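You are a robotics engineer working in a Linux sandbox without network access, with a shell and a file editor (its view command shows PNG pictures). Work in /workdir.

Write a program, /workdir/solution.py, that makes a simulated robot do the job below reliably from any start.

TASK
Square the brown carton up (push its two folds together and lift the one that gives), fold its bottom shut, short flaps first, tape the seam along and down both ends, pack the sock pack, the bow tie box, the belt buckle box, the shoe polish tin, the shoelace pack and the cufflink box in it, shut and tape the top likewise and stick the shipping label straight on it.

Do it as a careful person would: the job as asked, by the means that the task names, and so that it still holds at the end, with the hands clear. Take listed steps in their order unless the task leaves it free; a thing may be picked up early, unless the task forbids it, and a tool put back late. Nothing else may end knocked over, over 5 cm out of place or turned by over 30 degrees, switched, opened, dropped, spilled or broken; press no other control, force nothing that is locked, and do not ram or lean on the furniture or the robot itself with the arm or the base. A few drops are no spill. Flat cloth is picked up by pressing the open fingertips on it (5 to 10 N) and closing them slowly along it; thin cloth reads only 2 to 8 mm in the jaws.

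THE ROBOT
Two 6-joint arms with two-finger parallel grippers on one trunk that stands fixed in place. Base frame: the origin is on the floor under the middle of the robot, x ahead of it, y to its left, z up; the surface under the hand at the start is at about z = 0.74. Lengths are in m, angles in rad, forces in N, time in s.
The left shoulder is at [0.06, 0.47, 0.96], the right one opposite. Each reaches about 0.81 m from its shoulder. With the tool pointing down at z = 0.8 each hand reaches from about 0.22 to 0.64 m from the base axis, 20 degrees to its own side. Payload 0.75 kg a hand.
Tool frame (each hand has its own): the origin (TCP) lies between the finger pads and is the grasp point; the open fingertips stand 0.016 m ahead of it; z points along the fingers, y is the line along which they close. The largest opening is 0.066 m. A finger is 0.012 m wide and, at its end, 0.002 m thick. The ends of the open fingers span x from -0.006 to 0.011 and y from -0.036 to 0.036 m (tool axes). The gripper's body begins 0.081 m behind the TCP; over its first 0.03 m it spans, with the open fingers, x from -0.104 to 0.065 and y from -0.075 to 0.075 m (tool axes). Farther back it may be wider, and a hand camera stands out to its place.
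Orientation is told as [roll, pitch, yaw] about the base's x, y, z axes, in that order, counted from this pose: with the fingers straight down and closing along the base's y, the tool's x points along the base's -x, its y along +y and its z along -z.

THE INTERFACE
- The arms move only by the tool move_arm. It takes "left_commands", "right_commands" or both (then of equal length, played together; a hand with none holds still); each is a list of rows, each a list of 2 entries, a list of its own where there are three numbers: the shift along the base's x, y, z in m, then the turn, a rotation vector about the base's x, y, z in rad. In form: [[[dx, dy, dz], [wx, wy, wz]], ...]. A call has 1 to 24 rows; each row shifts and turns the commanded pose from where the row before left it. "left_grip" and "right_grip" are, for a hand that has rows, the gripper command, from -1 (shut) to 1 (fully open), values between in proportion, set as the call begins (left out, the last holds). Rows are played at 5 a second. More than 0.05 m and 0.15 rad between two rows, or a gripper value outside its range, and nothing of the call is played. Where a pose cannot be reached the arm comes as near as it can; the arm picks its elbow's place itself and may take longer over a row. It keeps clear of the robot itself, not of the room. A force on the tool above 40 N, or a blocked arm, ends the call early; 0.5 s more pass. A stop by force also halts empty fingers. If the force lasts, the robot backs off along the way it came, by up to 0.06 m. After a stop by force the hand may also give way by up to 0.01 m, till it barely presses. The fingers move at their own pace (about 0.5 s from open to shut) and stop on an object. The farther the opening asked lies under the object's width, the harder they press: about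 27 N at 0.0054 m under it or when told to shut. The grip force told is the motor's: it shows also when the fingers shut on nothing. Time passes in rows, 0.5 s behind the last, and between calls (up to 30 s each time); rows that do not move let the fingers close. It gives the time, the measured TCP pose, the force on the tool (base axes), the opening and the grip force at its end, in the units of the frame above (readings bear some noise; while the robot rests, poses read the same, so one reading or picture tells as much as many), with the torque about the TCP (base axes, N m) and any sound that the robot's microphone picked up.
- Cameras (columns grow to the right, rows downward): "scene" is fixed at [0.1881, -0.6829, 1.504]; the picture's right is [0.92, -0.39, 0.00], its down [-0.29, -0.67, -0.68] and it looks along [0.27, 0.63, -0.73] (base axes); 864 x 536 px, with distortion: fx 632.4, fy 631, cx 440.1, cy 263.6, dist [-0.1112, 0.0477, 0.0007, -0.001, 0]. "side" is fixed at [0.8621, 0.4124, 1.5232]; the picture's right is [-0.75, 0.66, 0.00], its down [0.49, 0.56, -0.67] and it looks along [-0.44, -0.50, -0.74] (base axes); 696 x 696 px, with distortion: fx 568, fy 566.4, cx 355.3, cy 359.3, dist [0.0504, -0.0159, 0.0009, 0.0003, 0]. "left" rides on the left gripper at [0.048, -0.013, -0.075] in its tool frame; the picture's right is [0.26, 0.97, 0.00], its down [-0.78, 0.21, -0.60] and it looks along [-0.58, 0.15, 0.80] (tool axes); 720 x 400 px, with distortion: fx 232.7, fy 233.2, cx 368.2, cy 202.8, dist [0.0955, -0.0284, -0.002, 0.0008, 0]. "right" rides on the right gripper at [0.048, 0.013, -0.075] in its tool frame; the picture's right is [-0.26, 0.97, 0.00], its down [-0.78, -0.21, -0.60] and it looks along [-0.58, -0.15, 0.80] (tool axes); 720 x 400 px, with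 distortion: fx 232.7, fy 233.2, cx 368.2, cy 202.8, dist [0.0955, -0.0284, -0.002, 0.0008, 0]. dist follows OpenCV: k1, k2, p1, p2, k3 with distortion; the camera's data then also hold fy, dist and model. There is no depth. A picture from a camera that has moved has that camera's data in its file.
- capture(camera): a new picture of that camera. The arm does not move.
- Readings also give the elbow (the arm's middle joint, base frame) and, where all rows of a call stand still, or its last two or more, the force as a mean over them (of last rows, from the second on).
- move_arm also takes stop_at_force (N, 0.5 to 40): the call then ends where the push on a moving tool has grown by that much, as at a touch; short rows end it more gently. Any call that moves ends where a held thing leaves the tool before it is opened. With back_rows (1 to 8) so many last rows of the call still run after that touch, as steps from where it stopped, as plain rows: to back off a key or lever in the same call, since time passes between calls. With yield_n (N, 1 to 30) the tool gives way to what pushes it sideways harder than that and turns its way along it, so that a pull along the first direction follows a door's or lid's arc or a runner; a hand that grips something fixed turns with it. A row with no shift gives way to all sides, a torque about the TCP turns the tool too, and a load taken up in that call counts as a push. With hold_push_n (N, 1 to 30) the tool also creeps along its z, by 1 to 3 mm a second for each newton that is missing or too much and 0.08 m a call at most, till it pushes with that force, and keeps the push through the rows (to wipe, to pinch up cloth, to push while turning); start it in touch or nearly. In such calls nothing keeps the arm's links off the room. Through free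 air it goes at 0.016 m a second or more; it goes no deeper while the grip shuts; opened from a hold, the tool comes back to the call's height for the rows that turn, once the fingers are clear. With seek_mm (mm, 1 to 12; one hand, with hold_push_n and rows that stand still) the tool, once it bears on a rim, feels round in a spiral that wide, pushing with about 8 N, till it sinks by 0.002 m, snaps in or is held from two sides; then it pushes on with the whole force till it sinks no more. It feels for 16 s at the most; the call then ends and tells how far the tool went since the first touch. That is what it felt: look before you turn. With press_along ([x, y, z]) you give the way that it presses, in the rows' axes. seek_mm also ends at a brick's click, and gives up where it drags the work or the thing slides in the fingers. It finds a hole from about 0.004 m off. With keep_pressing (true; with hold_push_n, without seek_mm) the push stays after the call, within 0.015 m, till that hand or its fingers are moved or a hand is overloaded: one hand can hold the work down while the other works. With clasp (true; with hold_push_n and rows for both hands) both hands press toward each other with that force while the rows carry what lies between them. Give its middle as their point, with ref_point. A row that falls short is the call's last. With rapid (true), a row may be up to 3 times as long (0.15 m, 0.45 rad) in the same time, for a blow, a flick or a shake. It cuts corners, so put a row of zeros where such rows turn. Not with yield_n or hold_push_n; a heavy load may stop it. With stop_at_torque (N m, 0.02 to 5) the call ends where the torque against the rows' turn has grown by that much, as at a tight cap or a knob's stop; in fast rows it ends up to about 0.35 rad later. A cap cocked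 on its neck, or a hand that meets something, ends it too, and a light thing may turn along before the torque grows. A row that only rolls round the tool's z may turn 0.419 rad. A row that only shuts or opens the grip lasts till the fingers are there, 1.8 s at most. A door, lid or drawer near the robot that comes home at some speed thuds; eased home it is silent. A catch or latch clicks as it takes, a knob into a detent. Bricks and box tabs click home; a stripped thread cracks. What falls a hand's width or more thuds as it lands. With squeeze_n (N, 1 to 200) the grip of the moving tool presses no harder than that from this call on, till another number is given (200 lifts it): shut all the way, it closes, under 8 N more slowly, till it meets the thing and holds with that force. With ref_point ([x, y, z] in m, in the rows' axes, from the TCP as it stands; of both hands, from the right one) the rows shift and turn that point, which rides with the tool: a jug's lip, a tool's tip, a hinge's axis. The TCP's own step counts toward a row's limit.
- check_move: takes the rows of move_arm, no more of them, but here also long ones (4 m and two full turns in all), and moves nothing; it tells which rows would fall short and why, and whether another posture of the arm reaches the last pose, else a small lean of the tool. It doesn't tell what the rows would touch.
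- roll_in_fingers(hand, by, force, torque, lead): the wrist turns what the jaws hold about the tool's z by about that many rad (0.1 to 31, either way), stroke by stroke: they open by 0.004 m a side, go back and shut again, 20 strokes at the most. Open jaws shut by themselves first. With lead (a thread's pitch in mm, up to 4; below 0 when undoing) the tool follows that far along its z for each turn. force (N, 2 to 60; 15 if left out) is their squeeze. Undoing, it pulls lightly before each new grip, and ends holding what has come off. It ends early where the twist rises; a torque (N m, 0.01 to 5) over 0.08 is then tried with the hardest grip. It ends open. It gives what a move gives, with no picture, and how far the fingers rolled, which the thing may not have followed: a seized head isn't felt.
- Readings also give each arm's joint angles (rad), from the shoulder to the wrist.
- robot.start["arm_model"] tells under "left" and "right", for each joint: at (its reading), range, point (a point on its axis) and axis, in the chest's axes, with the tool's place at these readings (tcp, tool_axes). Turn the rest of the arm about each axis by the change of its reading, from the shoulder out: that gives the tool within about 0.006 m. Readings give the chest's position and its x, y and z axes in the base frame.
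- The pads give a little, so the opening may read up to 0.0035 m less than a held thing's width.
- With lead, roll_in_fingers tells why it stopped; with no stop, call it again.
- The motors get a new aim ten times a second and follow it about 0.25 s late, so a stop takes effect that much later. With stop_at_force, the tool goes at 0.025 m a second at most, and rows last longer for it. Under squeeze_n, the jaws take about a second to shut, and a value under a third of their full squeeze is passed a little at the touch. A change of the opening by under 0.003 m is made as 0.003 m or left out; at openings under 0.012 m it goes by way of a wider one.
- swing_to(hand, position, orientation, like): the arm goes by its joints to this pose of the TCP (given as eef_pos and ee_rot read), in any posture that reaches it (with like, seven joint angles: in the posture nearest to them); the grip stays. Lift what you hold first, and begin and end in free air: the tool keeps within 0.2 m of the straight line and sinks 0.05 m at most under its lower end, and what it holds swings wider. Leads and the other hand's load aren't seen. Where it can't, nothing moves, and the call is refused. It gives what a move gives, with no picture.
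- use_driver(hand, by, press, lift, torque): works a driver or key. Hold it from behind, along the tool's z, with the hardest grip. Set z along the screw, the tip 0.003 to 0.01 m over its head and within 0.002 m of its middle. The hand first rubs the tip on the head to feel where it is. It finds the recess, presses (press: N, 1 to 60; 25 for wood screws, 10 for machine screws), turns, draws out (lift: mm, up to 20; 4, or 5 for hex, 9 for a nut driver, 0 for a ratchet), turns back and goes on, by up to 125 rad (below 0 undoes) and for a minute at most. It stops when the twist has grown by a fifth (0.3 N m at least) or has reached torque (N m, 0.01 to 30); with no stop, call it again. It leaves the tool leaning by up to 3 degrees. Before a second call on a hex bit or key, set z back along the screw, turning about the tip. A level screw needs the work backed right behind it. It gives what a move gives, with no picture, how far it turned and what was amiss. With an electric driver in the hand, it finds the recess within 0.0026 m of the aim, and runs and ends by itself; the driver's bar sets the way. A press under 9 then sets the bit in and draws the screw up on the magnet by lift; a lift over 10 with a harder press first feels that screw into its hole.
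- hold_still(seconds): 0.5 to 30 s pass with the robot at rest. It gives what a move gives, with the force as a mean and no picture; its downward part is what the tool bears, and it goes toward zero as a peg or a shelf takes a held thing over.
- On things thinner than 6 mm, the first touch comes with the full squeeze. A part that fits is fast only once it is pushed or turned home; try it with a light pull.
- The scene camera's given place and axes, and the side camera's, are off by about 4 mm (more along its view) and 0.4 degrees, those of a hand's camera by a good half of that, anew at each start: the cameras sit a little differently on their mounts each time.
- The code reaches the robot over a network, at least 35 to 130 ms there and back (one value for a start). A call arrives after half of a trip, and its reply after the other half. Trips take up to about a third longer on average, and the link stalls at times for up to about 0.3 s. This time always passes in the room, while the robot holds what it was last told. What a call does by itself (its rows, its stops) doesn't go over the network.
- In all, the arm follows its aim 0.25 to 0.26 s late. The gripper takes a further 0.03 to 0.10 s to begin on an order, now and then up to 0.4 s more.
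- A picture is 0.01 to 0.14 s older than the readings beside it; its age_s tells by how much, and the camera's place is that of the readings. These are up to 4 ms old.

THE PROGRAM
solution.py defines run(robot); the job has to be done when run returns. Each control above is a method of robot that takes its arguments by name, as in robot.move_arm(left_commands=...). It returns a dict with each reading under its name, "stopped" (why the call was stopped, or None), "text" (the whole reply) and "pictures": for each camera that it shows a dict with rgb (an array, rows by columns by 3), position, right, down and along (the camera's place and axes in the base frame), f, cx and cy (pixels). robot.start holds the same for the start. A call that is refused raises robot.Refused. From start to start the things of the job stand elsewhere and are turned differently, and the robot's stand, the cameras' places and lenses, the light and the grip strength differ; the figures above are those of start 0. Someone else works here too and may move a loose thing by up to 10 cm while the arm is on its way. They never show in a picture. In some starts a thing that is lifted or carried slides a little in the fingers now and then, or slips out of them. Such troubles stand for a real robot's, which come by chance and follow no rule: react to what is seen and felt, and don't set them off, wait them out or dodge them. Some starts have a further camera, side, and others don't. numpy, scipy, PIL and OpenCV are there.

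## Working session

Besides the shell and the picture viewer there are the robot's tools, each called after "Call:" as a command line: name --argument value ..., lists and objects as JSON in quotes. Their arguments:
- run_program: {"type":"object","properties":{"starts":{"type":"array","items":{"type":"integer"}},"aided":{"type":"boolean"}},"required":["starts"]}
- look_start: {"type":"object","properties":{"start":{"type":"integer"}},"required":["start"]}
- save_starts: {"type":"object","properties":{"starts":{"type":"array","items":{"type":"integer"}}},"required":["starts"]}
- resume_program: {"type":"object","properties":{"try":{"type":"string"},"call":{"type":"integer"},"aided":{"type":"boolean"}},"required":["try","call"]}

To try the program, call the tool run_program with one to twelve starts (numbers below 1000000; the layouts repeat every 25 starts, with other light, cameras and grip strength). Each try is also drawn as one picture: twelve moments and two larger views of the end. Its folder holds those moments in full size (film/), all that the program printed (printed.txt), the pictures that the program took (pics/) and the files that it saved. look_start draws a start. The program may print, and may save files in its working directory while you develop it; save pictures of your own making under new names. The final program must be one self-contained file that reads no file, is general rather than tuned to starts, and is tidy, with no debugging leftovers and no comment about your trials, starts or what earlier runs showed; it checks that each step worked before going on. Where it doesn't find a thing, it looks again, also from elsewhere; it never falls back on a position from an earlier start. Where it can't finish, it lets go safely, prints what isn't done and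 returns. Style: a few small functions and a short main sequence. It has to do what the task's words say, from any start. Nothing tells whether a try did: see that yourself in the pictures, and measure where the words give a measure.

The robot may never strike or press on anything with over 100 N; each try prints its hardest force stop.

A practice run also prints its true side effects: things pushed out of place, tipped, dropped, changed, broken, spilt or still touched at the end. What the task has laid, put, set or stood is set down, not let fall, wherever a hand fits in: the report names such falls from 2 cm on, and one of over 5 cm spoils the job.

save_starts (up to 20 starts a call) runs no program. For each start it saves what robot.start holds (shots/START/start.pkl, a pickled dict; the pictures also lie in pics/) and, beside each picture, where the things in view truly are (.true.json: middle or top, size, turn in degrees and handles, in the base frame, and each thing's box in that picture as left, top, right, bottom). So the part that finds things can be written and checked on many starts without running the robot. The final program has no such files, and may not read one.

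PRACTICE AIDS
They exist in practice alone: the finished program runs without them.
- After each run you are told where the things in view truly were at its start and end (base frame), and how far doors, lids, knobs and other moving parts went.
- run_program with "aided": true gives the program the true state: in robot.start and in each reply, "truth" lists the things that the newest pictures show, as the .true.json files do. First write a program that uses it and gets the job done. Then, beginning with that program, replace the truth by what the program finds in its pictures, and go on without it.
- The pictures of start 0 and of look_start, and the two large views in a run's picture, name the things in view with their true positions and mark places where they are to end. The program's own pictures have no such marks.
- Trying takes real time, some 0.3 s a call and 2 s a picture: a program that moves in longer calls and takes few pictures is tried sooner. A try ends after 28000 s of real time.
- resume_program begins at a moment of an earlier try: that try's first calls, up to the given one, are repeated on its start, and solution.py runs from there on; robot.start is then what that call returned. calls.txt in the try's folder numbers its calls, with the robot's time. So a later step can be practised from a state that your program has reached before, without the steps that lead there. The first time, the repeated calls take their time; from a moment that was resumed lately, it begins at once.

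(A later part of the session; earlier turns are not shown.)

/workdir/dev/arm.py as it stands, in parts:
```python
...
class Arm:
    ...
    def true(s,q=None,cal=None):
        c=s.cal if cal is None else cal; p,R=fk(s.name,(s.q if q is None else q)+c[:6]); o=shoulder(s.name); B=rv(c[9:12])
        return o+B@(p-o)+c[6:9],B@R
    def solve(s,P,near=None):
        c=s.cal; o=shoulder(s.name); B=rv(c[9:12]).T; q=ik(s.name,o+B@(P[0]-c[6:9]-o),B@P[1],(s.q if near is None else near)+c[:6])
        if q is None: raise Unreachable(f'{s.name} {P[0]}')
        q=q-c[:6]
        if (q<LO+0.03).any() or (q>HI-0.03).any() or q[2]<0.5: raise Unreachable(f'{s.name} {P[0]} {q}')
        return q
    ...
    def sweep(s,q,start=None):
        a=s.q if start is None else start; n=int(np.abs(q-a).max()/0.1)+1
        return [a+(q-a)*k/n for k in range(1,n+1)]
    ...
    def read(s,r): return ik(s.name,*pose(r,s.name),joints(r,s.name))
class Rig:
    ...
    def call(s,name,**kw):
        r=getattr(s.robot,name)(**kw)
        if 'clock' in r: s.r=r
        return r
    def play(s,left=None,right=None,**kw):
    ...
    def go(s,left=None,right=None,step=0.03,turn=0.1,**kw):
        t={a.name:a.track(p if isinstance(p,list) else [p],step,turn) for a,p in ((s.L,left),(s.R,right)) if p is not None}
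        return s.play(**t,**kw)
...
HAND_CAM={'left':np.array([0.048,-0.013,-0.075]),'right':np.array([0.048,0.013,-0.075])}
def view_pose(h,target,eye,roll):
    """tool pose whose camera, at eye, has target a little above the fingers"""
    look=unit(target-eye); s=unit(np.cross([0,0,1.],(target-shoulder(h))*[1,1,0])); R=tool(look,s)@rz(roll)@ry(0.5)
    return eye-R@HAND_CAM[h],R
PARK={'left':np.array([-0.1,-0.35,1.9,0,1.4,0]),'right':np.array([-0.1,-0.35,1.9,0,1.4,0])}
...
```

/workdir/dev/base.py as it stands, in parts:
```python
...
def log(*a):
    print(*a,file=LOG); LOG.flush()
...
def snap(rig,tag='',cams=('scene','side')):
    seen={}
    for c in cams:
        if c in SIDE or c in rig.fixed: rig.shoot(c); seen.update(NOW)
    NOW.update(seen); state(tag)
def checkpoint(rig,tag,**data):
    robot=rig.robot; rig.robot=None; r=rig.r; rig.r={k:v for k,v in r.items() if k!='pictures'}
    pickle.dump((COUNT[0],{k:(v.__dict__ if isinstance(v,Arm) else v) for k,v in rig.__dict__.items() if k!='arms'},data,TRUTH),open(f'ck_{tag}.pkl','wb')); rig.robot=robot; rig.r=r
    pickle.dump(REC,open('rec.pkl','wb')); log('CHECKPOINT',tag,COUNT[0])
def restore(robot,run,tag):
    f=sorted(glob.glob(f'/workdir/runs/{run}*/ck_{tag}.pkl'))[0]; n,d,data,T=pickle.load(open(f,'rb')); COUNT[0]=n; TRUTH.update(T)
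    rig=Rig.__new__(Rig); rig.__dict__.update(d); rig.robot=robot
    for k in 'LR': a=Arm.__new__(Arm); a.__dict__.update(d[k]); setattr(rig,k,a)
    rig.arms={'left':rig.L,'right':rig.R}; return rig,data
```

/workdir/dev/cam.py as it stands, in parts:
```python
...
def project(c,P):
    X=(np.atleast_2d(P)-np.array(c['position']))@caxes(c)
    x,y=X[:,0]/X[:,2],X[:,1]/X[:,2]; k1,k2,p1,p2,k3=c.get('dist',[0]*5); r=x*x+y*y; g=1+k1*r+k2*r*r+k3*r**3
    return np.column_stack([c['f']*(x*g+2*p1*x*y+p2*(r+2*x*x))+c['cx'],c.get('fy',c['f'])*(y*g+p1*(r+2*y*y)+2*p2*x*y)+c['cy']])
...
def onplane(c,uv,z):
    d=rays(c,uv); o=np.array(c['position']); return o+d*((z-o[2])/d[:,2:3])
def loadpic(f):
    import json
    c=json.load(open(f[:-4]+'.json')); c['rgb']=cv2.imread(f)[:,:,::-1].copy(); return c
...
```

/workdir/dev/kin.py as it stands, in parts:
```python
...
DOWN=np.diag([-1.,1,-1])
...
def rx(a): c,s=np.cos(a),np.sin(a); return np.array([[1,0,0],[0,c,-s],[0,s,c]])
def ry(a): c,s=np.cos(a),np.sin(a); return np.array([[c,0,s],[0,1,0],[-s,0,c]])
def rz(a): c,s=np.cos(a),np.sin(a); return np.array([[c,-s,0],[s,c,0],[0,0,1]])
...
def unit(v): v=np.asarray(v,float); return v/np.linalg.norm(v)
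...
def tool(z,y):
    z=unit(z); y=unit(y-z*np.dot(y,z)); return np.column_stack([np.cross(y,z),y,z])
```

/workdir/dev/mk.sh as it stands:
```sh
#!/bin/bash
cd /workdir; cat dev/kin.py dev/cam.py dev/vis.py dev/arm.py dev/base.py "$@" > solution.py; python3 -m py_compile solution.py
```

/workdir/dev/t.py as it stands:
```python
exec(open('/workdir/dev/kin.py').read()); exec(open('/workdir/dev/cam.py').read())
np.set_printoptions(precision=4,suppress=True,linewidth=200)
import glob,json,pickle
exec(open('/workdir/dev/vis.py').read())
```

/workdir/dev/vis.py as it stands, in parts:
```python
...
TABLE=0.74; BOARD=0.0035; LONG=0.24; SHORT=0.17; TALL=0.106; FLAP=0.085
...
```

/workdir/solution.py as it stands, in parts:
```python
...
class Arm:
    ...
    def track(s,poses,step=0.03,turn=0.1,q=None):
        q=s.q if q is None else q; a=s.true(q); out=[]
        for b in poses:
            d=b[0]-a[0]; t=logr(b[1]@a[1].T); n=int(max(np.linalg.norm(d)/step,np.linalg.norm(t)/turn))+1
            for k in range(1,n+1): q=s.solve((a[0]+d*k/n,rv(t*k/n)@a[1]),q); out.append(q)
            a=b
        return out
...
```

```bash
cd /workdir; W=130 dev/lg '##|!!|CHECK'| tail -32; python3 dev/mont.py 0 side 0.55 4 100,100,696,600 1:14
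```

```text
 !! ["left hand out of reach,approached as far as the arm can: row 1 (row 1: the arm would meet the robot's body; short by 0.004 m
 !! ["left hand out of reach,approached as far as the arm can: row 1 (row 1: the arm would meet the robot's body; short by 0.016 m
 ## 63 fold 60 ([0.425,-0.031,0.742],-86.0,0) inside [0.378,-0.034,0.828] | wall 90.4 90.4 | bot . -0.2 1.6 . | top . . 0 -0 | gun
 ## 66 free ([0.425,-0.031,0.742],-86.0,0) inside [0.378,-0.034,0.828] | wall 90.3 . | bot . -0.2 1.6 -0 | top . . 0 -0 | gun None
 !! ["left hand out of reach,approached as far as the arm can: row 2 (row 2: the arm would meet the robot's body; short by 0.011 m
 ## 69 fold 90 ([0.426,-0.031,0.742],-86.0,0) inside [0.378,-0.034,0.828] | wall 90.3 90.3 | bot . -0.2 1.6 . | top . . 0 -0 | gun
 !! ["left hand out of reach,approached as far as the arm can: row 7 (row 7: the arm would meet the robot's body; short by 0.006 m
 ## 72 free ([0.426,-0.031,0.742],-86.0,0) inside [0.378,-0.034,0.828] | wall 90.3 . | bot . -0.2 1.6 -0 | top . . 0 -0 | gun None
 !! ["left hand out of reach,approached as far as the arm can: row 1 (row 1: the arm would meet the robot's body; short by 0.015 m
 ## 75 fold 110 ([0.426,-0.031,0.742],-86.0,0) inside [0.378,-0.034,0.828] | wall 90.3 . | bot . -0.2 1.6 -0 | top . . 0 -0 | gun 
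 !! ["left hand out of reach,approached as far as the arm can: row 1 (row 1: the arm would meet the robot's body; short by 0.004 m
 ## 78 free ([0.426,-0.031,0.742],-86.0,0) inside [0.379,-0.034,0.828] | wall 90.3 . | bot . -0.2 1.6 -0 | top . . 0 -0 | gun None
 !! ["left hand out of reach,approached as far as the arm can: row 1 (row 1: the arm would meet the robot's body; short by 0.015 m
 ## 81 fold 130 ([0.426,-0.031,0.742],-86.0,0) inside [0.379,-0.034,0.828] | wall 90.3 . | bot . -0.2 1.6 -0 | top . . 0 -0 | gun 
 !! ["left hand out of reach,approached as far as the arm can: row 1 (row 1: the arm would meet the robot's body; short by 0.012 m
 ## 84 free ([0.426,-0.031,0.742],-86.0,0) inside [0.379,-0.034,0.828] | wall 90.3 . | bot . -0.2 1.6 -0 | top . . 0 -0 | gun None
 !! ["left hand out of reach,approached as far as the arm can: row 2 (row 2: the arm would meet the robot's body; short by 0.019 m
 ## 87 fold 150 ([0.426,-0.031,0.742],-86.0,0) inside [0.379,-0.034,0.828] | wall 90.3 . | bot . -0.2 1.6 -0 | top . . 0 -0 | gun 
 !! ["left hand out of reach,approached as far as the arm can: row 1 (row 1: the arm would meet the robot's body; short by 0.012 m
 ## 90 free ([0.426,-0.031,0.742],-86.0,0) inside [0.379,-0.034,0.828] | wall 90.3 . | bot . -0.2 1.6 -0 | top . . 0 -0 | gun None
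 !! ['the left forearm leant on something,up to 6 N']
 ## 93 later ([0.426,-0.03,0.742],-86.0,0) inside [0.379,-0.033,0.828] | wall 90.3 . | bot . -0.2 1.6 -0 | top . . 0 -0 | gun None
CHECKPOINT flap 93
 !! ['the left forearm leant on something,up to 6 N']
 !! ['the left forearm leant on something,up to 6 N']
 ## 97 off ([0.424,0.012,0.742],-89.0,0) inside [0.377,0.011,0.828] | wall 33.2 . | bot . -0.2 1.5 . | top . . 0 -0 | gun None
 !! ['the left forearm leant on something,up to 6 N']
 ## 100 later ([0.424,0.012,0.742],-89.0,0) inside [0.377,0.011,0.828] | wall 33.2 . | bot . -0.2 1.5 . | top . . 0 -0 | gun None
/workdir/runs/015_start24 13
```

```bash
cd /workdir; W=400 dev/lg ' l at|!!'| head -8; python3 dev/mont.py 0 side 0.9 2 - 0,2
```

```text
58 l at [0.322 0.146 0.934] err [-1 -1 5] rot [-15 -10 4] F [2.8,-5.4,-7.1] w 0.0 q [ 1.18 0.34 2.49 0.72 -1.29 -1.78]
59 l at [0.321 0.132 0.874] err [-2 -4 5] rot [-17 -13 -10] F [-1.3,4.2,5.3] w 0.0 q [ 1.19 0.6 2.41 0.7 -1.43 -1.67]
60 l at [0.322 0.126 0.858] err [-1 10 28] rot [-11 -10 -1] F [-1.4,4.1,6.3] w 0.0 q [ 1.2 0.66 2.37 0.72 -1.44 -1.66]
 !! ["left hand out of reach,approached as far as the arm can: row 1 (row 1: the arm would meet the robot's body; short by 0.004 m and 0.0 rad)"]
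61 l at [0.323 0.121 0.858] err [-22 69 28] rot [ -21 -13 -307] F [-1.9,5.3,5.8] w 0.0 q [ 1.21 0.67 2.35 0.73 -1.44 -1.66]
 !! ["left hand out of reach,approached as far as the arm can: row 1 (row 1: the arm would meet the robot's body; short by 0.016 m and 0.017 rad)"]
64 l at [0.305 0.172 0.867] err [-18 70 37] rot [ -48 -22 -300] F [2.3,-4.4,4.4] w 0.0 q [ 0.93 0.65 2.61 0.15 -1.68 -1.55]
67 l at [0.301 0.163 0.861] err [-66 119 31] rot [ -30 -20 -759] F [-0.4,3.3,5.2] w 0.0 q [ 0.98 0.66 2.6 0.2 -1.65 -1.55]
/workdir/runs/015_start24 2
```

View /workdir/v/m.png

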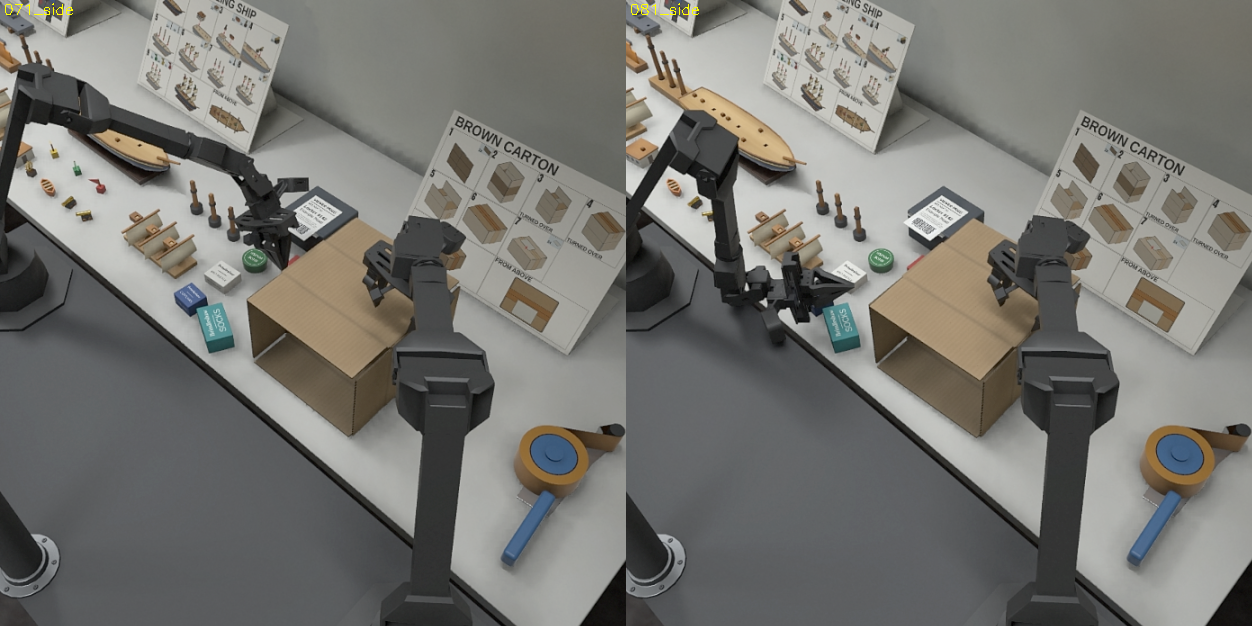

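```bash
cd /workdir; cat > dev/a6.py <<'E'
exec(open('/workdir/dev/t.py').read())
c=loadpic('runs/015_start24/pics/071_side.png'); print(c['position'])
for uv in [(20/.9,300/.9),(30/.9,555/.9),(100/.9,315/.9),(400/.9,560/.9)]:
    print(uv,[onplane(c,[uv],z)[0].round(3) for z in (0.74,0.8,0.83)])
c=loadpic('shots/24/pics/000_scene.png'); print(c['position'])
im=c['rgb'][:,:,::-1].copy(); im=(255*(im/255.)**0.5).astype(np.uint8)
for z,col in ((0.74,(0,255,0)),(0.83,(0,0,255))):
    for x in (0.06,0.15,0.2,0.25):
        for y in np.arange(-0.7,0.5,0.02):
            u=project(c,[x,y,z])[0].astype(int); cv2.circle(im,tuple(map(int,u)),1,col,-1)
cv2.imwrite('v/m.png',im)
E
python3 dev/a6.py
```

```text
[-0.2185, -0.5691, 1.8546]
(22.22222222222222, 333.3333333333333) [array([0.078, 0.538, 0.74 ]), array([0.062, 0.479, 0.8  ]), array([0.054, 0.449, 0.83 ])]
(33.333333333333336, 616.6666666666666) [array([-0.195,  0.068,  0.74 ]), array([-0.197,  0.034,  0.8  ]), array([-0.197,  0.017,  0.83 ])]
(111.11111111111111, 350.0) [array([0.163, 0.392, 0.74 ]), array([0.143, 0.34 , 0.8  ]), array([0.132, 0.315, 0.83 ])]
(444.44444444444446, 622.2222222222222) [array([ 0.19 , -0.348,  0.74 ]), array([ 0.168, -0.36 ,  0.8  ]), array([ 0.157, -0.366,  0.83 ])]
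[-0.0256, 0.4044, 1.5991]
```

View /workdir/v/m.png

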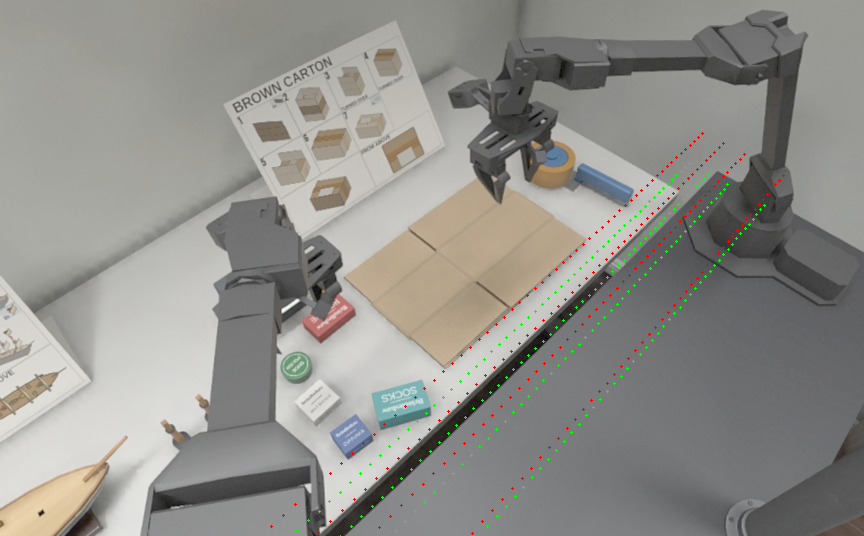

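```bash
cd /workdir
cat > dev/e6.py <<'E'
def tip(P,R,y=0): return (np.array(P,float)-R@[0.002,y,0.016],R)
def run(robot):
    rig,d=restore(robot,'014','90'); L,R=rig.L,rig.R; rad=np.radians; up=lambda P,z:(P[0]+[0,0,z],P[1])
    C=rz(0.01); o=np.array([0.432,-0.034,TABLE]); W=lambda x,y,z:o+C@[x,y,z]
    Rp=lambda t,y,z:tip(W(0,-0.29+y,z),C@rx(rad(t))@DOWN,-0.033)
    arc=lambda th,t=8:Rp(t,0.17*(1-np.cos(rad(th))),0.17*np.sin(rad(th))-0.003)
    rig.play(left=L.sweep(PARK['left']))
    for top in (110,120):
        R.push=np.array([0,1,-4.]); rig.go(right=[arc(t) for t in range(90,top+1,5)],step=0.02); snap(rig,top,['side'])
        R.push=np.array([0,0,-3.]); rig.go(right=[arc(t) for t in range(top,84 if top==110 else 89,-5)],step=0.02); snap(rig,'back',['side'])
        R.push=np.zeros(3); rig.go(right=up(R.true(),0.003));  snap(rig,'light',['side'])
    rig.go(right=up(R.true(),0.05)); snap(rig,'off',['side']); rig.call('hold_still',seconds=20); snap(rig,'later',['side'])
    checkpoint(rig,'free')
    c=NOW['brown carton back wall']['centre']; rig.go(right=arc(90)); R.push=np.array([0,0,-8.]); rig.go(right=arc(90)); snap(rig,'held',['side'])
    c=NOW['brown carton']['centre']; H=np.array([c[0]-0.053,c[1]+0.06,TABLE+0.177])
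    def F(f,r=0.06,off=0):
        f=rad(f); t=np.interp(f,[0,2.4],[0.3,1.2]); return tip(H+[-r*np.cos(f)-off*np.sin(f),0,-r*np.sin(f)+off*np.cos(f)],rz(-0.3)@ry(-t)@DOWN@rz(-np.pi/2))
    rig.play(left=L.sweep(L.solve(F(0,off=0.05),np.array([0.8,0.3,2.0,0,0.7,1.5]))))
    for top in (60,90,120,135):
        rig.go(left=[F(f) for f in np.arange(0,top+1,5.0)[::-3][::-1]],step=0.02); snap(rig,f'fold {top}',['side'])
        rig.go(left=[F(f,off=0.005) for f in np.arange(0,top+1,5.0)[::-3]],step=0.02); snap(rig,'free',['side'])
    rig.call('hold_still',seconds=20); snap(rig,'later',['side'])
E
dev/mk.sh dev/e6.py
```

```text
(no output)
```

Call:
resume_program --try "014_start24" --call 56 --aided true

```text
start 24: the program crashed; ended at 123 s after 22 calls; force stops 0; side effects: none; picture: runs/016_start24/film.png
truly, at the start (base frame, m): brown carton middle [0.43, -0.035, 0.742], turned -90.0 degrees; sock pack middle [0.289, 0.184, 0.759], turned 62.0 degrees; brown carton inside top [0.383, -0.035, 0.828], turned -90.0 degrees; bow tie box middle [0.507, 0.162, 0.753], turned 92.0 degrees; belt buckle box middle [0.39, 0.277, 0.752], turned -87.0 degrees; shoe polish tin middle [0.467, 0.264, 0.751], turned 97.0 degrees; shoelace pack middle [0.601, 0.116, 0.75], turned -1.0 degrees; cufflink box middle [0.305, 0.275, 0.755], turned -95.0 degrees; shipping label middle [0.59, 0.225, 0.815], turned -90.0 degrees; small sail middle [0.355, 0.381, 0.779], turned -90.0 degrees; small sail middle [0.355, 0.436, 0.779], turned -90.0 degrees; topmast middle [0.49, 0.355, 0.783], turned -70.0 degrees; brown carton front bottom flap middle [0.334, -0.035, 0.742], turned to 0.0 degrees (shut 90.0, open 0.0); brown carton back bottom flap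 middle [0.334, -0.205, 0.752], turned to 0.0 degrees (shut 90.0, open 0.0); brown carton left bottom flap middle [0.338, 0.0, 0.749], turned to 0.0 degrees (shut 90.0, open 0.0); brown carton back wall middle [0.43, -0.205, 0.752], turned to 178.0 degrees (shut 90.0, open 0.0)
truly, at the end (base frame, m): brown carton middle [0.434, -0.025, 0.742], turned -89.0 degrees; sock pack middle [0.289, 0.184, 0.759], turned 62.0 degrees; brown carton inside top [0.387, -0.027, 0.828], turned -89.0 degrees; bow tie box middle [0.507, 0.162, 0.753], turned 92.0 degrees; belt buckle box middle [0.39, 0.277, 0.752], turned -87.0 degrees; shoe polish tin middle [0.467, 0.264, 0.751], turned 97.0 degrees; shoelace pack middle [0.601, 0.117, 0.75], turned -3.0 degrees; cufflink box middle [0.305, 0.275, 0.755], turned -95.0 degrees; shipping label middle [0.59, 0.225, 0.815], turned -90.0 degrees; brown carton back wall middle [0.437, -0.149, 0.862], turned to 136.7 degrees (shut 90.0, open 0.0); brown carton back bottom flap middle [0.341, -0.151, 0.862], turned to 0.0 degrees (shut 90.0, open 0.0); brown carton back top flap middle [0.533, -0.147, 0.862], turned to 0.0 degrees (shut 90.0, open 0.0); brown carton right bottom flap middle [0.346, -0.211, 0.801], turned to -0.0 degrees (shut 90.0, open 0.0); brown carton right top flap middle [0.531, -0.206, 0.801], turned to -0.0 degrees (shut 90.0, open 0.0); brown carton left bottom flap middle [0.34, 0.032, 0.803], turned to 0.0 degrees (shut 90.0, open 0.0); brown carton left wall middle [0.432, 0.034, 0.803], turned to 43.3 degrees (shut 90.0, open 0.0)
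truly, parts that move: brown carton front bottom flap turns from 90 (shut) to 0 (open) degrees: 0 at the start, 0 to 0.1 on the way, 0.1 at the end; brown carton back bottom flap turns from 90 (shut) to 0 (open) degrees: 0 at the start, 0 to 0 on the way, 0 at the end; brown carton left bottom flap turns from 90 (shut) to 0 (open) degrees: 0 at the start, 0 to 0 on the way, 0 at the end; brown carton back wall turns from 90 (shut) to 0 (open) degrees: 178 at the start, 67.5 to 178 on the way, 136.7 at the end; brown carton left wall turns from 90 (shut) to 0 (open) degrees: 90.2 at the start, 43.3 to 112.5 on the way, 43.3 at the end; brown carton left top flap turns from 90 (shut) to 0 (open) degrees: 0 at the start, 0 to 0 on the way, 0 at the end; brown carton right wall turns from 90 (shut) to 0 (open) degrees: 90.2 at the start, 43.3 to 112.5 on the way, 43.3 at the end; brown carton back top flap turns from 90 (shut) to 0 (open) degrees: 0 at the start, 0 to 0 on the way, 0 at the end
Traceback (most recent call last):
  File "solution.py", line 317, in run
    rig.go(left=[F(f) for f in np.arange(0,top+1,5.0)[::-3][::-1]],step=0.02); snap(rig,f'fold {top}',['side'])
    ~~~~~~^^^^^^^^^^^^^^^^^^^^^^^^^^^^^^^^^^^^^^^^^^^^^^^^^^^^^^^^^^^^^^^^^^^
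  File "solution.py", line 203, in go
    t={a.name:a.track(p if isinstance(p,list) else [p],step,turn) for a,p in ((s.L,left),(s.R,right)) if p is not None}
              ~~~~~~~^^^^^^^^^^^^^^^^^^^^^^^^^^^^^^^^^^^^^^^^^^^^
  File "solution.py", line 166, in track
    for k in range(1,n+1): q=s.solve((a[0]+d*k/n,rv(t*k/n)@a[1]),q); out.append(q)
                             ~~~~~~~^^^^^^^^^^^^^^^^^^^^^^^^^^^^^^^
  File "solution.py", line 160, in solve
    if (q<LO+0.03).any() or (q>HI-0.03).any() or q[2]<0.5: raise Unreachable(f'{s.name} {P[0]} {q}')
                                                           ^^^^^^^^^^^^^^^^^^^^^^^^^^^^^^^^^^^^^^^^^
<run_path>.Unreachable: left [0.3418 0.0399 0.8774] [ 1.1654  0.4412  1.7459 -0.8851  0.7167  3.0637]
```

```bash
cd /workdir; W=130 dev/lg '##|!!|CHECK'| tail -32
```

```text
 ## 59 110 ([0.432,-0.033,0.742],-89.0,0) inside None | wall 112.5 112.5 | bot 0.1 . 0 -0 | top . . 0 -0 | gun None
 ## 61 back ([0.432,-0.033,0.742],-89.0,0) inside None | wall 85.4 85.4 | bot 0.1 . 0 -0 | top . . 0 -0 | gun None
 ## 63 light ([0.434,-0.025,0.742],-89.0,0) inside None | wall 62.4 62.4 | bot . 0 0 -0 | top . . 0 -0 | gun None
 ## 65 120 ([0.434,-0.025,0.742],-89.0,0) inside [0.387,-0.027,0.828] | wall . 43.3 | bot 0.1 0 0 . | top . 0 0 . | gun None
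 ## 67 back ([0.434,-0.025,0.742],-89.0,0) inside [0.387,-0.027,0.828] | wall 43.3 43.3 | bot . . 0 -0 | top . . 0 -0 | gun None
 ## 69 light ([0.434,-0.025,0.742],-89.0,0) inside [0.387,-0.027,0.828] | wall 43.3 43.3 | bot . . 0 -0 | top . . 0 -0 | gun None
 ## 71 off ([0.434,-0.025,0.742],-89.0,0) inside [0.387,-0.027,0.828] | wall 43.3 43.3 | bot . . 0 -0 | top . . 0 -0 | gun None
 ## 73 later ([0.434,-0.025,0.742],-89.0,0) inside [0.387,-0.027,0.828] | wall 43.3 43.3 | bot . . 0 -0 | top . . 0 -0 | gun None
CHECKPOINT free 73
 ## 76 held ([0.434,-0.025,0.742],-89.0,0) inside [0.387,-0.027,0.828] | wall 43.3 43.3 | bot . . 0 -0 | top . . 0 -0 | gun None
                             ~~~~~~~^^^^^^^^^^^^^^^^^^^^^^^^^^^^^^^
  File "solution.py", line 160, in solve
    if (q<LO+0.03).any() or (q>HI-0.03).any() or q[2]<0.5: raise Unreachable(f'{s.name} {P[0]} {q}')
                                                           ^^^^^^^^^^^^^^^^^^^^^^^^^^^^^^^^^^^^^^^^^
<run_path>.Unreachable: left [0.3418 0.0399 0.8774] [ 1.1654  0.4412  1.7459 -0.8851  0.7167  3.0637]
```

```bash
cd /workdir; cat >> dev/base.py <<'E'
rad=np.radians; deg=np.degrees
def tip(P,R,y=0): return (np.array(P,float)-R@[0.002,y,0.016],R)
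def up(P,z): return (P[0]+[0,0,z],P[1])
def branch(a,poses):
    best=None
    for near in ([0,0,1.5,0,1,0],[0,0,1.5,0,-1,0],[0,0,1.5,2,1,-2],[0,0,1.5,-2,1,2],[0,0,1.5,2,-1,-2],[0,0,1.5,-2,-1,2]):
        try: q=a.solve(poses[0],np.array(near,float)); t=np.array([q]+a.track(poses[1:],q=q))
        except Unreachable as e: err=e; continue
        c=np.abs(np.diff(t,axis=0)).sum()+0.3*np.abs(q-a.q).sum()
        if best is None or c<best[0]: best=(c,q)
    if best is None: raise err
    return best[1]
E
cat > dev/e6.py <<'E'
def run(robot):
    rig,d=restore(robot,'014','90'); L,R=rig.L,rig.R
    R.push=np.array([0,1,-10.]); rig.play(right=[R.q]*2)
    H=np.array([0.432-0.053,0.03,TABLE+0.177])
    def F(f,r=0.07,off=0):
        f=rad(f); t=np.interp(f,[0,2.5],[0.3,1.25]); return tip(H+[-r*np.cos(f)-off*np.sin(f),0,-r*np.sin(f)+off*np.cos(f)],rz(-0.3)@ry(-t)@DOWN@rz(np.pi/2))
    rig.play(left=L.sweep(branch(L,[F(0,off=0.05)]+[F(f) for f in range(0,141,10)])))
    for top,wait in ((60,0),(60,10),(90,0),(90,10),(120,0),(120,10),(140,0)):
        rig.go(left=[F(f) for f in np.arange(0,top+1,5.0)[::-3][::-1]],step=0.02); 
        if wait: rig.call('hold_still',seconds=wait)
        snap(rig,f'fold {top} {wait}',['side'])
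        rig.go(left=[F(f,off=0.003) for f in np.arange(0,top+1,5.0)[::-3]],step=0.02); snap(rig,'free',['side'])
    rig.call('hold_still',seconds=20); snap(rig,'later',['side'])
E
dev/mk.sh dev/e6.py; cat > dev/dry.py <<'E'
#!/usr/bin/env python3
"""dry run of solution.py with an ideal robot (catches reach errors). usage: dry.py [start]"""
import os,sys,pickle,numpy as np
os.makedirs('/tmp/dry',exist_ok=True); os.chdir('/tmp/dry'); G={'__name__':'x'}; exec(open('/workdir/solution.py').read(),G)
st=pickle.load(open(f'/workdir/shots/{sys.argv[1] if len(sys.argv)>1 else 24}/start.pkl','rb'))
def call(s,name,**kw):
    r=dict(st,stopped=None)
    for h,a in s.arms.items():
        p,R=G['fk'](h,a.q); r[h+'_eef_pos']=p; r[h+'_ee_rot']=G['Rot'].from_matrix(R@G['DOWN'].T).as_euler('xyz'); r[h+'_joint angles']=np.insert(a.q,2,0)
    s.r=r; G['NOW'].update(G['TRUTH']); return r
G['Rig'].call=call
class R: start=st
G['run'](R()); print('dry ok')
E
chmod +x dev/dry.py; dev/dry.py 2>&1 | tail -3
```

```text
dry ok
```

Call:
resume_program --try "014_start24" --call 56 --aided true

```text
start 24: the program ran to its end; ended at 169 s after 35 calls; force stops 1, the hardest at 40 N; side effects: none; picture: runs/017_start24/film.png
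truly, at the start (base frame, m): brown carton middle [0.43, -0.035, 0.742], turned -90.0 degrees; sock pack middle [0.289, 0.184, 0.759], turned 62.0 degrees; brown carton inside top [0.383, -0.035, 0.828], turned -90.0 degrees; bow tie box middle [0.507, 0.162, 0.753], turned 92.0 degrees; belt buckle box middle [0.39, 0.277, 0.752], turned -87.0 degrees; shoe polish tin middle [0.467, 0.264, 0.751], turned 97.0 degrees; shoelace pack middle [0.601, 0.116, 0.75], turned -1.0 degrees; cufflink box middle [0.305, 0.275, 0.755], turned -95.0 degrees; shipping label middle [0.59, 0.225, 0.815], turned -90.0 degrees; small sail middle [0.355, 0.381, 0.779], turned -90.0 degrees; small sail middle [0.355, 0.436, 0.779], turned -90.0 degrees; topmast middle [0.49, 0.355, 0.783], turned -70.0 degrees; brown carton front bottom flap middle [0.334, -0.035, 0.742], turned to 0.0 degrees (shut 90.0, open 0.0); brown carton back bottom flap middle [0.334, -0.205, 0.752], turned to 0.0 degrees (shut 90.0, open 0.0); brown carton left bottom flap middle [0.338, 0.0, 0.749], turned to 0.0 degrees (shut 90.0, open 0.0); brown carton back wall middle [0.43, -0.205, 0.752], turned to 178.0 degrees (shut 90.0, open 0.0)
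truly, at the end (base frame, m): brown carton middle [0.391, -0.024, 0.742], turned -73.0 degrees; sock pack middle [0.289, 0.184, 0.759], turned 62.0 degrees; brown carton inside top [0.346, -0.038, 0.828], turned -73.0 degrees; bow tie box middle [0.508, 0.173, 0.753], turned 85.0 degrees; belt buckle box middle [0.39, 0.277, 0.752], turned -87.0 degrees; shoe polish tin middle [0.467, 0.264, 0.751], turned 97.0 degrees; shoelace pack middle [0.601, 0.116, 0.75], turned -1.0 degrees; cufflink box middle [0.305, 0.275, 0.755], turned -95.0 degrees; shipping label middle [0.59, 0.225, 0.815], turned -90.0 degrees; brown carton back wall middle [0.431, -0.154, 0.847], turned to 143.3 degrees (shut 90.0, open 0.0); brown carton back top flap middle [0.523, -0.126, 0.847], turned to 0.1 degrees (shut 90.0, open 0.0); brown carton back bottom flap middle [0.339, -0.182, 0.847], turned to 0.6 degrees (shut 90.0, open 0.0); brown carton left bottom flap middle [0.287, 0.0, 0.796], turned to 0.0 degrees (shut 90.0, open 0.0); brown carton left wall middle [0.375, 0.027, 0.796], turned to 36.7 degrees (shut 90.0, open 0.0); brown carton right top flap middle [0.535, -0.177, 0.793], turned to -0.0 degrees (shut 90.0, open 0.0); brown carton right bottom flap middle [0.358, -0.232, 0.793], turned to -0.0 degrees (shut 90.0, open 0.0)
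truly, parts that move: brown carton front bottom flap turns from 90 (shut) to 0 (open) degrees: 0 at the start, 0 to 0 on the way, 0 at the end; brown carton back bottom flap turns from 90 (shut) to 0 (open) degrees: 0 at the start, 0 to 0.6 on the way, 0.6 at the end; brown carton left bottom flap turns from 90 (shut) to 0 (open) degrees: 0 at the start, 0 to 0 on the way, 0 at the end; brown carton back wall turns from 90 (shut) to 0 (open) degrees: 178 at the start, 82.7 to 178 on the way, 143.3 at the end; brown carton left wall turns from 90 (shut) to 0 (open) degrees: 90.2 at the start, 36.7 to 97.3 on the way, 36.7 at the end; brown carton left top flap turns from 90 (shut) to 0 (open) degrees: 0 at the start, 0 to 0.2 on the way, 0.2 at the end; brown carton right wall turns from 90 (shut) to 0 (open) degrees: 90.2 at the start, 36.7 to 97.3 on the way, 36.7 at the end; brown carton back top flap turns from 90 (shut) to 0 (open) degrees: 0 at the start, 0 to 0.1 on the way, 0.1 at the end
```

```bash
cd /workdir; W=130 dev/lg '##|!!|CHECK'| tail -32
```

```text
 !! ['stopped in row 7 (left hand): the force on the tool passed its limit at 40 N (the readings are from after the stop); the com
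 ## 60 fold 60 0 ([0.402,-0.055,0.742],-70.0,0) inside None | wall 87.4 87.4 | bot . 0 0.6 -0 | top . . 0.1 -0 | gun None
 ## 62 free ([0.391,-0.024,0.742],-73.0,0) inside [0.346,-0.038,0.828] | wall 38.2 38.2 | bot . 0 0.6 . | top . . 0.1 -0 | gun Non
 ## 65 fold 60 10 ([0.391,-0.024,0.742],-73.0,0) inside [0.346,-0.038,0.828] | wall 36.7 36.7 | bot . 0 0.6 . | top . 0.2 0.1 . | 
 ## 67 free ([0.391,-0.024,0.742],-73.0,0) inside [0.346,-0.038,0.828] | wall 36.7 36.7 | bot . 0 0.6 . | top . . 0.1 -0 | gun Non
 ## 69 fold 90 0 ([0.391,-0.024,0.742],-73.0,0) inside [0.346,-0.038,0.828] | wall 36.7 36.7 | bot . 0 0.6 . | top . 0.2 0.1 . | g
 ## 71 free ([0.391,-0.024,0.742],-73.0,0) inside [0.346,-0.038,0.828] | wall 36.7 36.7 | bot . 0 0.6 . | top . . 0.1 -0 | gun Non
 ## 74 fold 90 10 ([0.391,-0.024,0.742],-73.0,0) inside [0.346,-0.038,0.828] | wall 36.7 36.7 | bot . 0 0.6 . | top . 0.2 0.1 . | 
 ## 76 free ([0.391,-0.024,0.742],-73.0,0) inside [0.346,-0.038,0.828] | wall 36.7 36.7 | bot . 0 0.6 . | top . . 0.1 -0 | gun Non
 ## 78 fold 120 0 ([0.391,-0.024,0.742],-73.0,0) inside [0.346,-0.038,0.828] | wall 36.7 36.7 | bot . 0 0.6 . | top . 0.2 0.1 . | 
 ## 80 free ([0.391,-0.024,0.742],-73.0,0) inside [0.346,-0.038,0.828] | wall 36.7 36.7 | bot . 0 0.6 . | top . . 0.1 -0 | gun Non
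 ## 83 fold 120 10 ([0.391,-0.024,0.742],-73.0,0) inside [0.346,-0.038,0.828] | wall 36.7 36.7 | bot . 0 0.6 . | top . 0.2 0.1 . |
 ## 85 free ([0.391,-0.024,0.742],-73.0,0) inside [0.346,-0.038,0.828] | wall 36.7 36.7 | bot . 0 0.6 . | top . . 0.1 -0 | gun Non
 ## 87 fold 140 0 ([0.391,-0.024,0.742],-73.0,0) inside [0.346,-0.038,0.828] | wall 36.7 36.7 | bot . 0 0.6 . | top . 0.2 0.1 . | 
 ## 89 free ([0.391,-0.024,0.742],-73.0,0) inside [0.346,-0.038,0.828] | wall 36.7 36.7 | bot . 0 0.6 . | top . . 0.1 -0 | gun Non
 ## 91 later ([0.391,-0.024,0.742],-73.0,0) inside [0.346,-0.038,0.828] | wall 36.7 36.7 | bot . 0 0.6 . | top . . 0.1 -0 | gun No
```

```bash
cd /workdir; cat > dev/e6.py <<'E'
def run(robot):
    rig,d=restore(robot,'014','90'); L,R=rig.L,rig.R
    R.push=np.array([0,1,-10.]); rig.play(right=[R.q]*2)
    H=np.array([0.432-0.053,0.03,TABLE+0.177])
    def F(f,r=0.07,off=0):
        f=rad(f); t=np.interp(f,[0,2.5],[0.3,1.25]); return tip(H+[-r*np.cos(f)-off*np.sin(f),0,-r*np.sin(f)+off*np.cos(f)],rz(-0.3)@ry(-t)@DOWN@rz(np.pi/2))
    rig.play(left=L.sweep(PARK['left']))
    rig.play(left=L.sweep(branch(L,[F(0,off=0.12)]+[F(f) for f in range(0,141,10)]))); rig.go(left=F(0,off=0.03))
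    for top,wait in ((60,0),(60,10),(90,0),(90,10),(120,0),(120,10),(140,0)):
        assert rig.go(left=[F(f) for f in np.arange(0,top+1,5.0)[::-3][::-1]],step=0.02)
        if wait: rig.call('hold_still',seconds=wait)
        snap(rig,f'fold {top} {wait}',['side'])
        rig.go(left=[F(f,off=0.003) for f in np.arange(0,top+1,5.0)[::-3]],step=0.02); snap(rig,'free',['side'])
    rig.call('hold_still',seconds=20); snap(rig,'later',['side'])
E
dev/mk.sh dev/e6.py; dev/dry.py 2>&1 | tail -3
```

```text
dry ok
```

Call:
resume_program --try "014_start24" --call 56 --aided true

```text
start 24: the program ran to its end; ended at 175 s after 38 calls; force stops 0; side effects: prize carton right is still touched; prize carton back is still touched; picture: runs/018_start24/film.png
truly, at the start (base frame, m): brown carton middle [0.43, -0.035, 0.742], turned -90.0 degrees; sock pack middle [0.289, 0.184, 0.759], turned 62.0 degrees; brown carton inside top [0.383, -0.035, 0.828], turned -90.0 degrees; bow tie box middle [0.507, 0.162, 0.753], turned 92.0 degrees; belt buckle box middle [0.39, 0.277, 0.752], turned -87.0 degrees; shoe polish tin middle [0.467, 0.264, 0.751], turned 97.0 degrees; shoelace pack middle [0.601, 0.116, 0.75], turned -1.0 degrees; cufflink box middle [0.305, 0.275, 0.755], turned -95.0 degrees; shipping label middle [0.59, 0.225, 0.815], turned -90.0 degrees; small sail middle [0.355, 0.381, 0.779], turned -90.0 degrees; small sail middle [0.355, 0.436, 0.779], turned -90.0 degrees; topmast middle [0.49, 0.355, 0.783], turned -70.0 degrees; brown carton front bottom flap middle [0.334, -0.035, 0.742], turned to 0.0 degrees (shut 90.0, open 0.0); brown carton back bottom flap middle [0.334, -0.205, 0.752], turned to 0.0 degrees (shut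 90.0, open 0.0); brown carton left bottom flap middle [0.338, 0.0, 0.749], turned to 0.0 degrees (shut 90.0, open 0.0); brown carton back wall middle [0.43, -0.205, 0.752], turned to 178.0 degrees (shut 90.0, open 0.0)
truly, at the end (base frame, m): brown carton middle [0.535, -0.02, 0.748], turned -128.0 degrees; sock pack middle [0.289, 0.184, 0.759], turned 62.0 degrees; bow tie box middle [0.533, 0.188, 0.753], turned 107.0 degrees; belt buckle box middle [0.39, 0.277, 0.752], turned -87.0 degrees; shoe polish tin middle [0.467, 0.264, 0.751], turned 97.0 degrees; shoelace pack middle [0.605, 0.121, 0.75], turned -7.0 degrees; cufflink box middle [0.305, 0.275, 0.755], turned -95.0 degrees; shipping label middle [0.59, 0.225, 0.815], turned -90.0 degrees; brown carton back wall middle [0.504, -0.059, 0.915], turned to 103.8 degrees (shut 90.0, open 0.0); brown carton right wall middle [0.445, -0.136, 0.824], turned to 76.2 degrees (shut 90.0, open 0.0); brown carton back bottom flap middle [0.435, -0.004, 0.89], turned to 35.1 degrees (shut 90.0, open 0.0); brown carton right bottom flap middle [0.369, -0.083, 0.823], turned to -6.6 degrees (shut 90.0, open 0.0); brown carton right top flap middle [0.518, -0.192, 0.824], turned to -0.0 degrees (shut 90.0, open 0.0); brown carton back top flap middle [0.58, -0.118, 0.915], turned to 0.0 degrees (shut 90.0, open 0.0); brown carton front bottom flap middle [0.459, 0.039, 0.748], turned to 0.1 degrees (shut 90.0, open 0.0); brown carton left bottom flap middle [0.52, 0.111, 0.838], turned to 3.2 degrees (shut 90.0, open 0.0)
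truly, parts that move: brown carton front bottom flap turns from 90 (shut) to 0 (open) degrees: 0 at the start, 0 to 0.1 on the way, 0.1 at the end; brown carton back bottom flap turns from 90 (shut) to 0 (open) degrees: 0 at the start, 0 to 66.5 on the way, 35.1 at the end; brown carton left bottom flap turns from 90 (shut) to 0 (open) degrees: 0 at the start, 0 to 5.2 on the way, 3.2 at the end; brown carton back wall turns from 90 (shut) to 0 (open) degrees: 178 at the start, 89.2 to 178 on the way, 103.8 at the end; brown carton left wall turns from 90 (shut) to 0 (open) degrees: 90.2 at the start, 86.9 to 90.8 on the way, 86.9 at the end; brown carton left top flap turns from 90 (shut) to 0 (open) degrees: 0 at the start, 0 to 0 on the way, 0 at the end; brown carton right wall turns from 90 (shut) to 0 (open) degrees: 90.2 at the start, 76.2 to 90.8 on the way, 76.2 at the end; brown carton back top flap turns from 90 (shut) to 0 (open) degrees: 0 at the start, 0 to 0 on the way, 0 at the end
```

```bash
cd /workdir; W=130 dev/lg '##|!!|CHECK'| tail -32 | sed 's/inside [^|]*//'
```

```text
 ## 63 fold 60 0 ([0.432,-0.033,0.742],-89.0,0) | wall 89.8 89.8 | bot . 0 56.1 -0 | top . . 0 -0 | gun None
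 ## 65 free ([0.432,-0.033,0.742],-89.0,0) | wall 90.4 90.4 | bot . 0 26.1 -0 | top . . 0 -0 | gun None
 ## 68 fold 60 10 ([0.432,-0.033,0.742],-89.0,0) | wall 90.2 90.2 | bot 0.1 0 57.7 -0 | top . . 0 . | gun None
 ## 70 free ([0.432,-0.033,0.742],-89.0,0) | wall 90.6 90.6 | bot . 0 32.6 -0 | top . . 0 -0 | gun None
 ## 72 fold 90 0 ([0.448,-0.028,0.742],-96.0,0) | wall 88 88 | bot 0.1 0 66.5 -0 | top . . 0 . | gun None
 ## 74 free ([0.448,-0.028,0.742],-96.0,0) | wall 88 88 | bot . 0 34.7 -0 | top . . 0 -0 | gun None
 ## 77 fold 90 10 ([0.455,-0.026,0.742],-99.0,0) | wall 86.9 86.9 | bot 0.1 0 62.3 -0.9 | top . . 0 . | gun None
 ## 79 free ([0.455,-0.026,0.742],-99.0,0) | wall 86.9 . | bot 0.1 0 34.7 -0.9 | top . . 0 -0 | gun None
 ## 81 fold 120 0 ([0.508,-0.022,0.747],-120.0,2) | wall 81.2 . | bot 0.1 0 45.3 -5.4 | top . . 0 -0 | gun None
 ## 83 free ([0.509,-0.022,0.742],-120.0,0) | wall 78.7 . | bot 0.1 0 36.6 -5.3 | top . . 0 -0 | gun None
 ## 86 fold 120 10 ([0.518,-0.022,0.742],-124.0,0) | wall 77.4 . | bot 0.1 0 36 -6 | top . . 0 -0 | gun None
 ## 88 free ([0.519,-0.022,0.742],-124.0,0) | wall 77.4 . | bot 0.1 0 35.9 -6 | top . . 0 -0 | gun None
 ## 90 fold 140 0 ([0.535,-0.024,0.75],-129.0,4) | wall 78 . | bot 0.1 5.2 35.7 -5.5 | top . . 0 -0 | gun None
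 ## 92 free ([0.535,-0.024,0.748],-129.0,3) | wall 77.5 . | bot 0.1 4 35.7 -5.9 | top . . 0 -0 | gun None
 ## 94 later ([0.535,-0.02,0.748],-128.0,3) | wall 76.2 . | bot 0.1 3.2 35.1 -6.6 | top . . 0 -0 | gun None
```

```bash
cd /workdir; python3 dev/mont.py 0 side 1.0 3 200,150,620,520 1,5,9; W=150 dev/lg ' l at' | sed -n 5,12p
```

```text
/workdir/runs/018_start24 3
62 l at [0.329 0.03 0.874] err [-5 -1 5] rot [ -9 -1 -11] F [-1.0,-0.3,7.6] w 0.0 q [ 1.2 0.45 1.74 -0.91 0.72 -0.03]
64 l at [0.304 0.03 0.939] err [1 0 3] rot [-8 -5 0] F [-6.2,10.2,-1.4] w 0.0 q [ 1.14 0.42 1.43 -0.24 1.14 -0.65]
66 l at [0.329 0.03 0.872] err [-5 -1 3] rot [-10 2 -6] F [-1.8,-0.4,6.3] w 0.0 q [ 1.2 0.46 1.74 -0.91 0.72 -0.02]
69 l at [0.304 0.032 0.937] err [0 2 2] rot [-11 -7 -1] F [-5.0,10.5,-0.7] w 0.0 q [ 1.14 0.41 1.44 -0.24 1.13 -0.65]
71 l at [0.358 0.03 0.862] err [-9 -2 5] rot [-10 9 -17] F [-3.6,-2.1,5.2] w 0.0 q [ 1.18 0.52 1.8 -1.36 0.69 0.38]
73 l at [0.305 0.03 0.936] err [1 1 1] rot [-5 -9 -1] F [-5.2,9.5,-2.2] w 0.0 q [ 1.14 0.42 1.43 -0.25 1.14 -0.65]
75 l at [0.36 0.03 0.86] err [-7 -1 3] rot [-4 11 -8] F [-1.4,-1.8,2.6] w 0.0 q [ 1.18 0.53 1.79 -1.35 0.69 0.37]
78 l at [0.303 0.03 0.938] err [-1 1 3] rot [-11 -6 1] F [-5.2,10.3,-2.2] w 0.0 q [ 1.14 0.41 1.43 -0.24 1.14 -0.65]
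```

View /workdir/v/m.png

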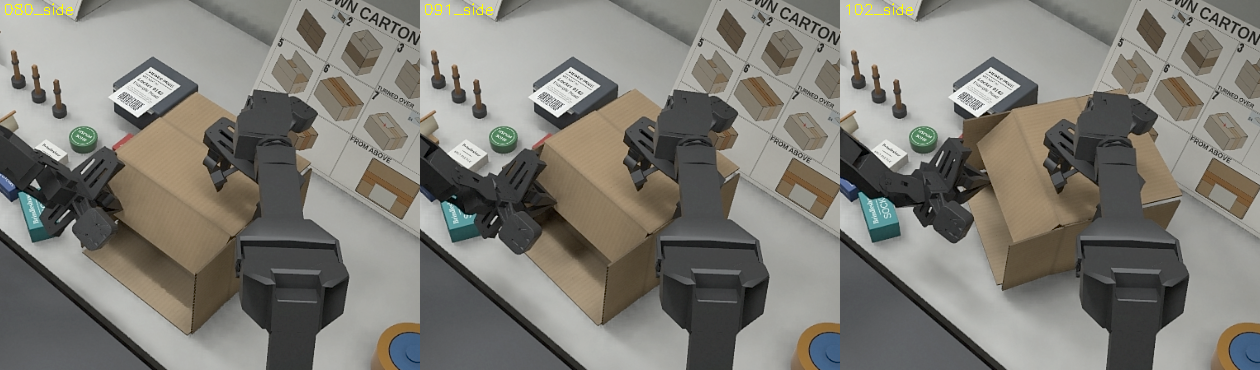

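```bash
cd /workdir
cat > dev/e7.py <<'E'
def run(robot):
    rig,d=restore(robot,'006','cal'); L,R=rig.L,rig.R; shots=[]
    for tgt,eye,roll in [((0.45,-0.45,0.769),(0.42,-0.45,0.98),1.57),((0.55,-0.43,0.769),(0.53,-0.43,0.91),1.57),((0.55,-0.43,0.769),(0.53,-0.32,0.88),0),((0.55,-0.44,0.769),(0.52,-0.54,0.88),0),((0.36,-0.46,0.769),(0.34,-0.36,0.88),0),((0.38,-0.46,0.769),(0.36,-0.57,0.88),0),((0.38,-0.46,0.769),(0.36,-0.46,0.92),1.57)]:
        tgt=np.array(tgt); eye=np.array(eye)
        if roll: P=view_pose('right',tgt,eye,roll)
        else:
            look=unit(tgt-eye); Rm=tool(look,np.cross([0,0,1.],look))@rz(np.pi)@ry(0.5); P=(eye-Rm@HAND_CAM['right'],Rm)
        try: q=branch(R,[P])
        except Unreachable as e: log('no',e); continue
        rig.go(right=up(R.true(),0.1 if R.true()[0][2]<0.9 else 0)); rig.play(right=R.sweep(R.solve(up(P,0.1),q))); rig.go(right=P); log(P[0]); shots.append(rig.look('right'))
    pickle.dump(shots,open('shots.pkl','wb'))
E
dev/mk.sh dev/e7.py; dev/dry.py 2>&1 | tail -3; cat /tmp/dry/log.txt
```

```text
dry ok
[ 0.42   -0.4568  0.8903]
[ 0.5301 -0.4372  0.8203]
[ 0.5533 -0.3754  0.813 ]
[ 0.5237 -0.4823  0.8111]
[ 0.3636 -0.4119  0.8104]
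[ 0.3577 -0.5099  0.813 ]
[ 0.359  -0.4666  0.8303]
```

```bash
cd /workdir; sed -i 's/eye=np.array(eye)/eye=np.array(eye)+[0,0,0.03]/' dev/e7.py; dev/mk.sh dev/e7.py; dev/dry.py 2>&1 | tail -3
```

```text
dry ok
```

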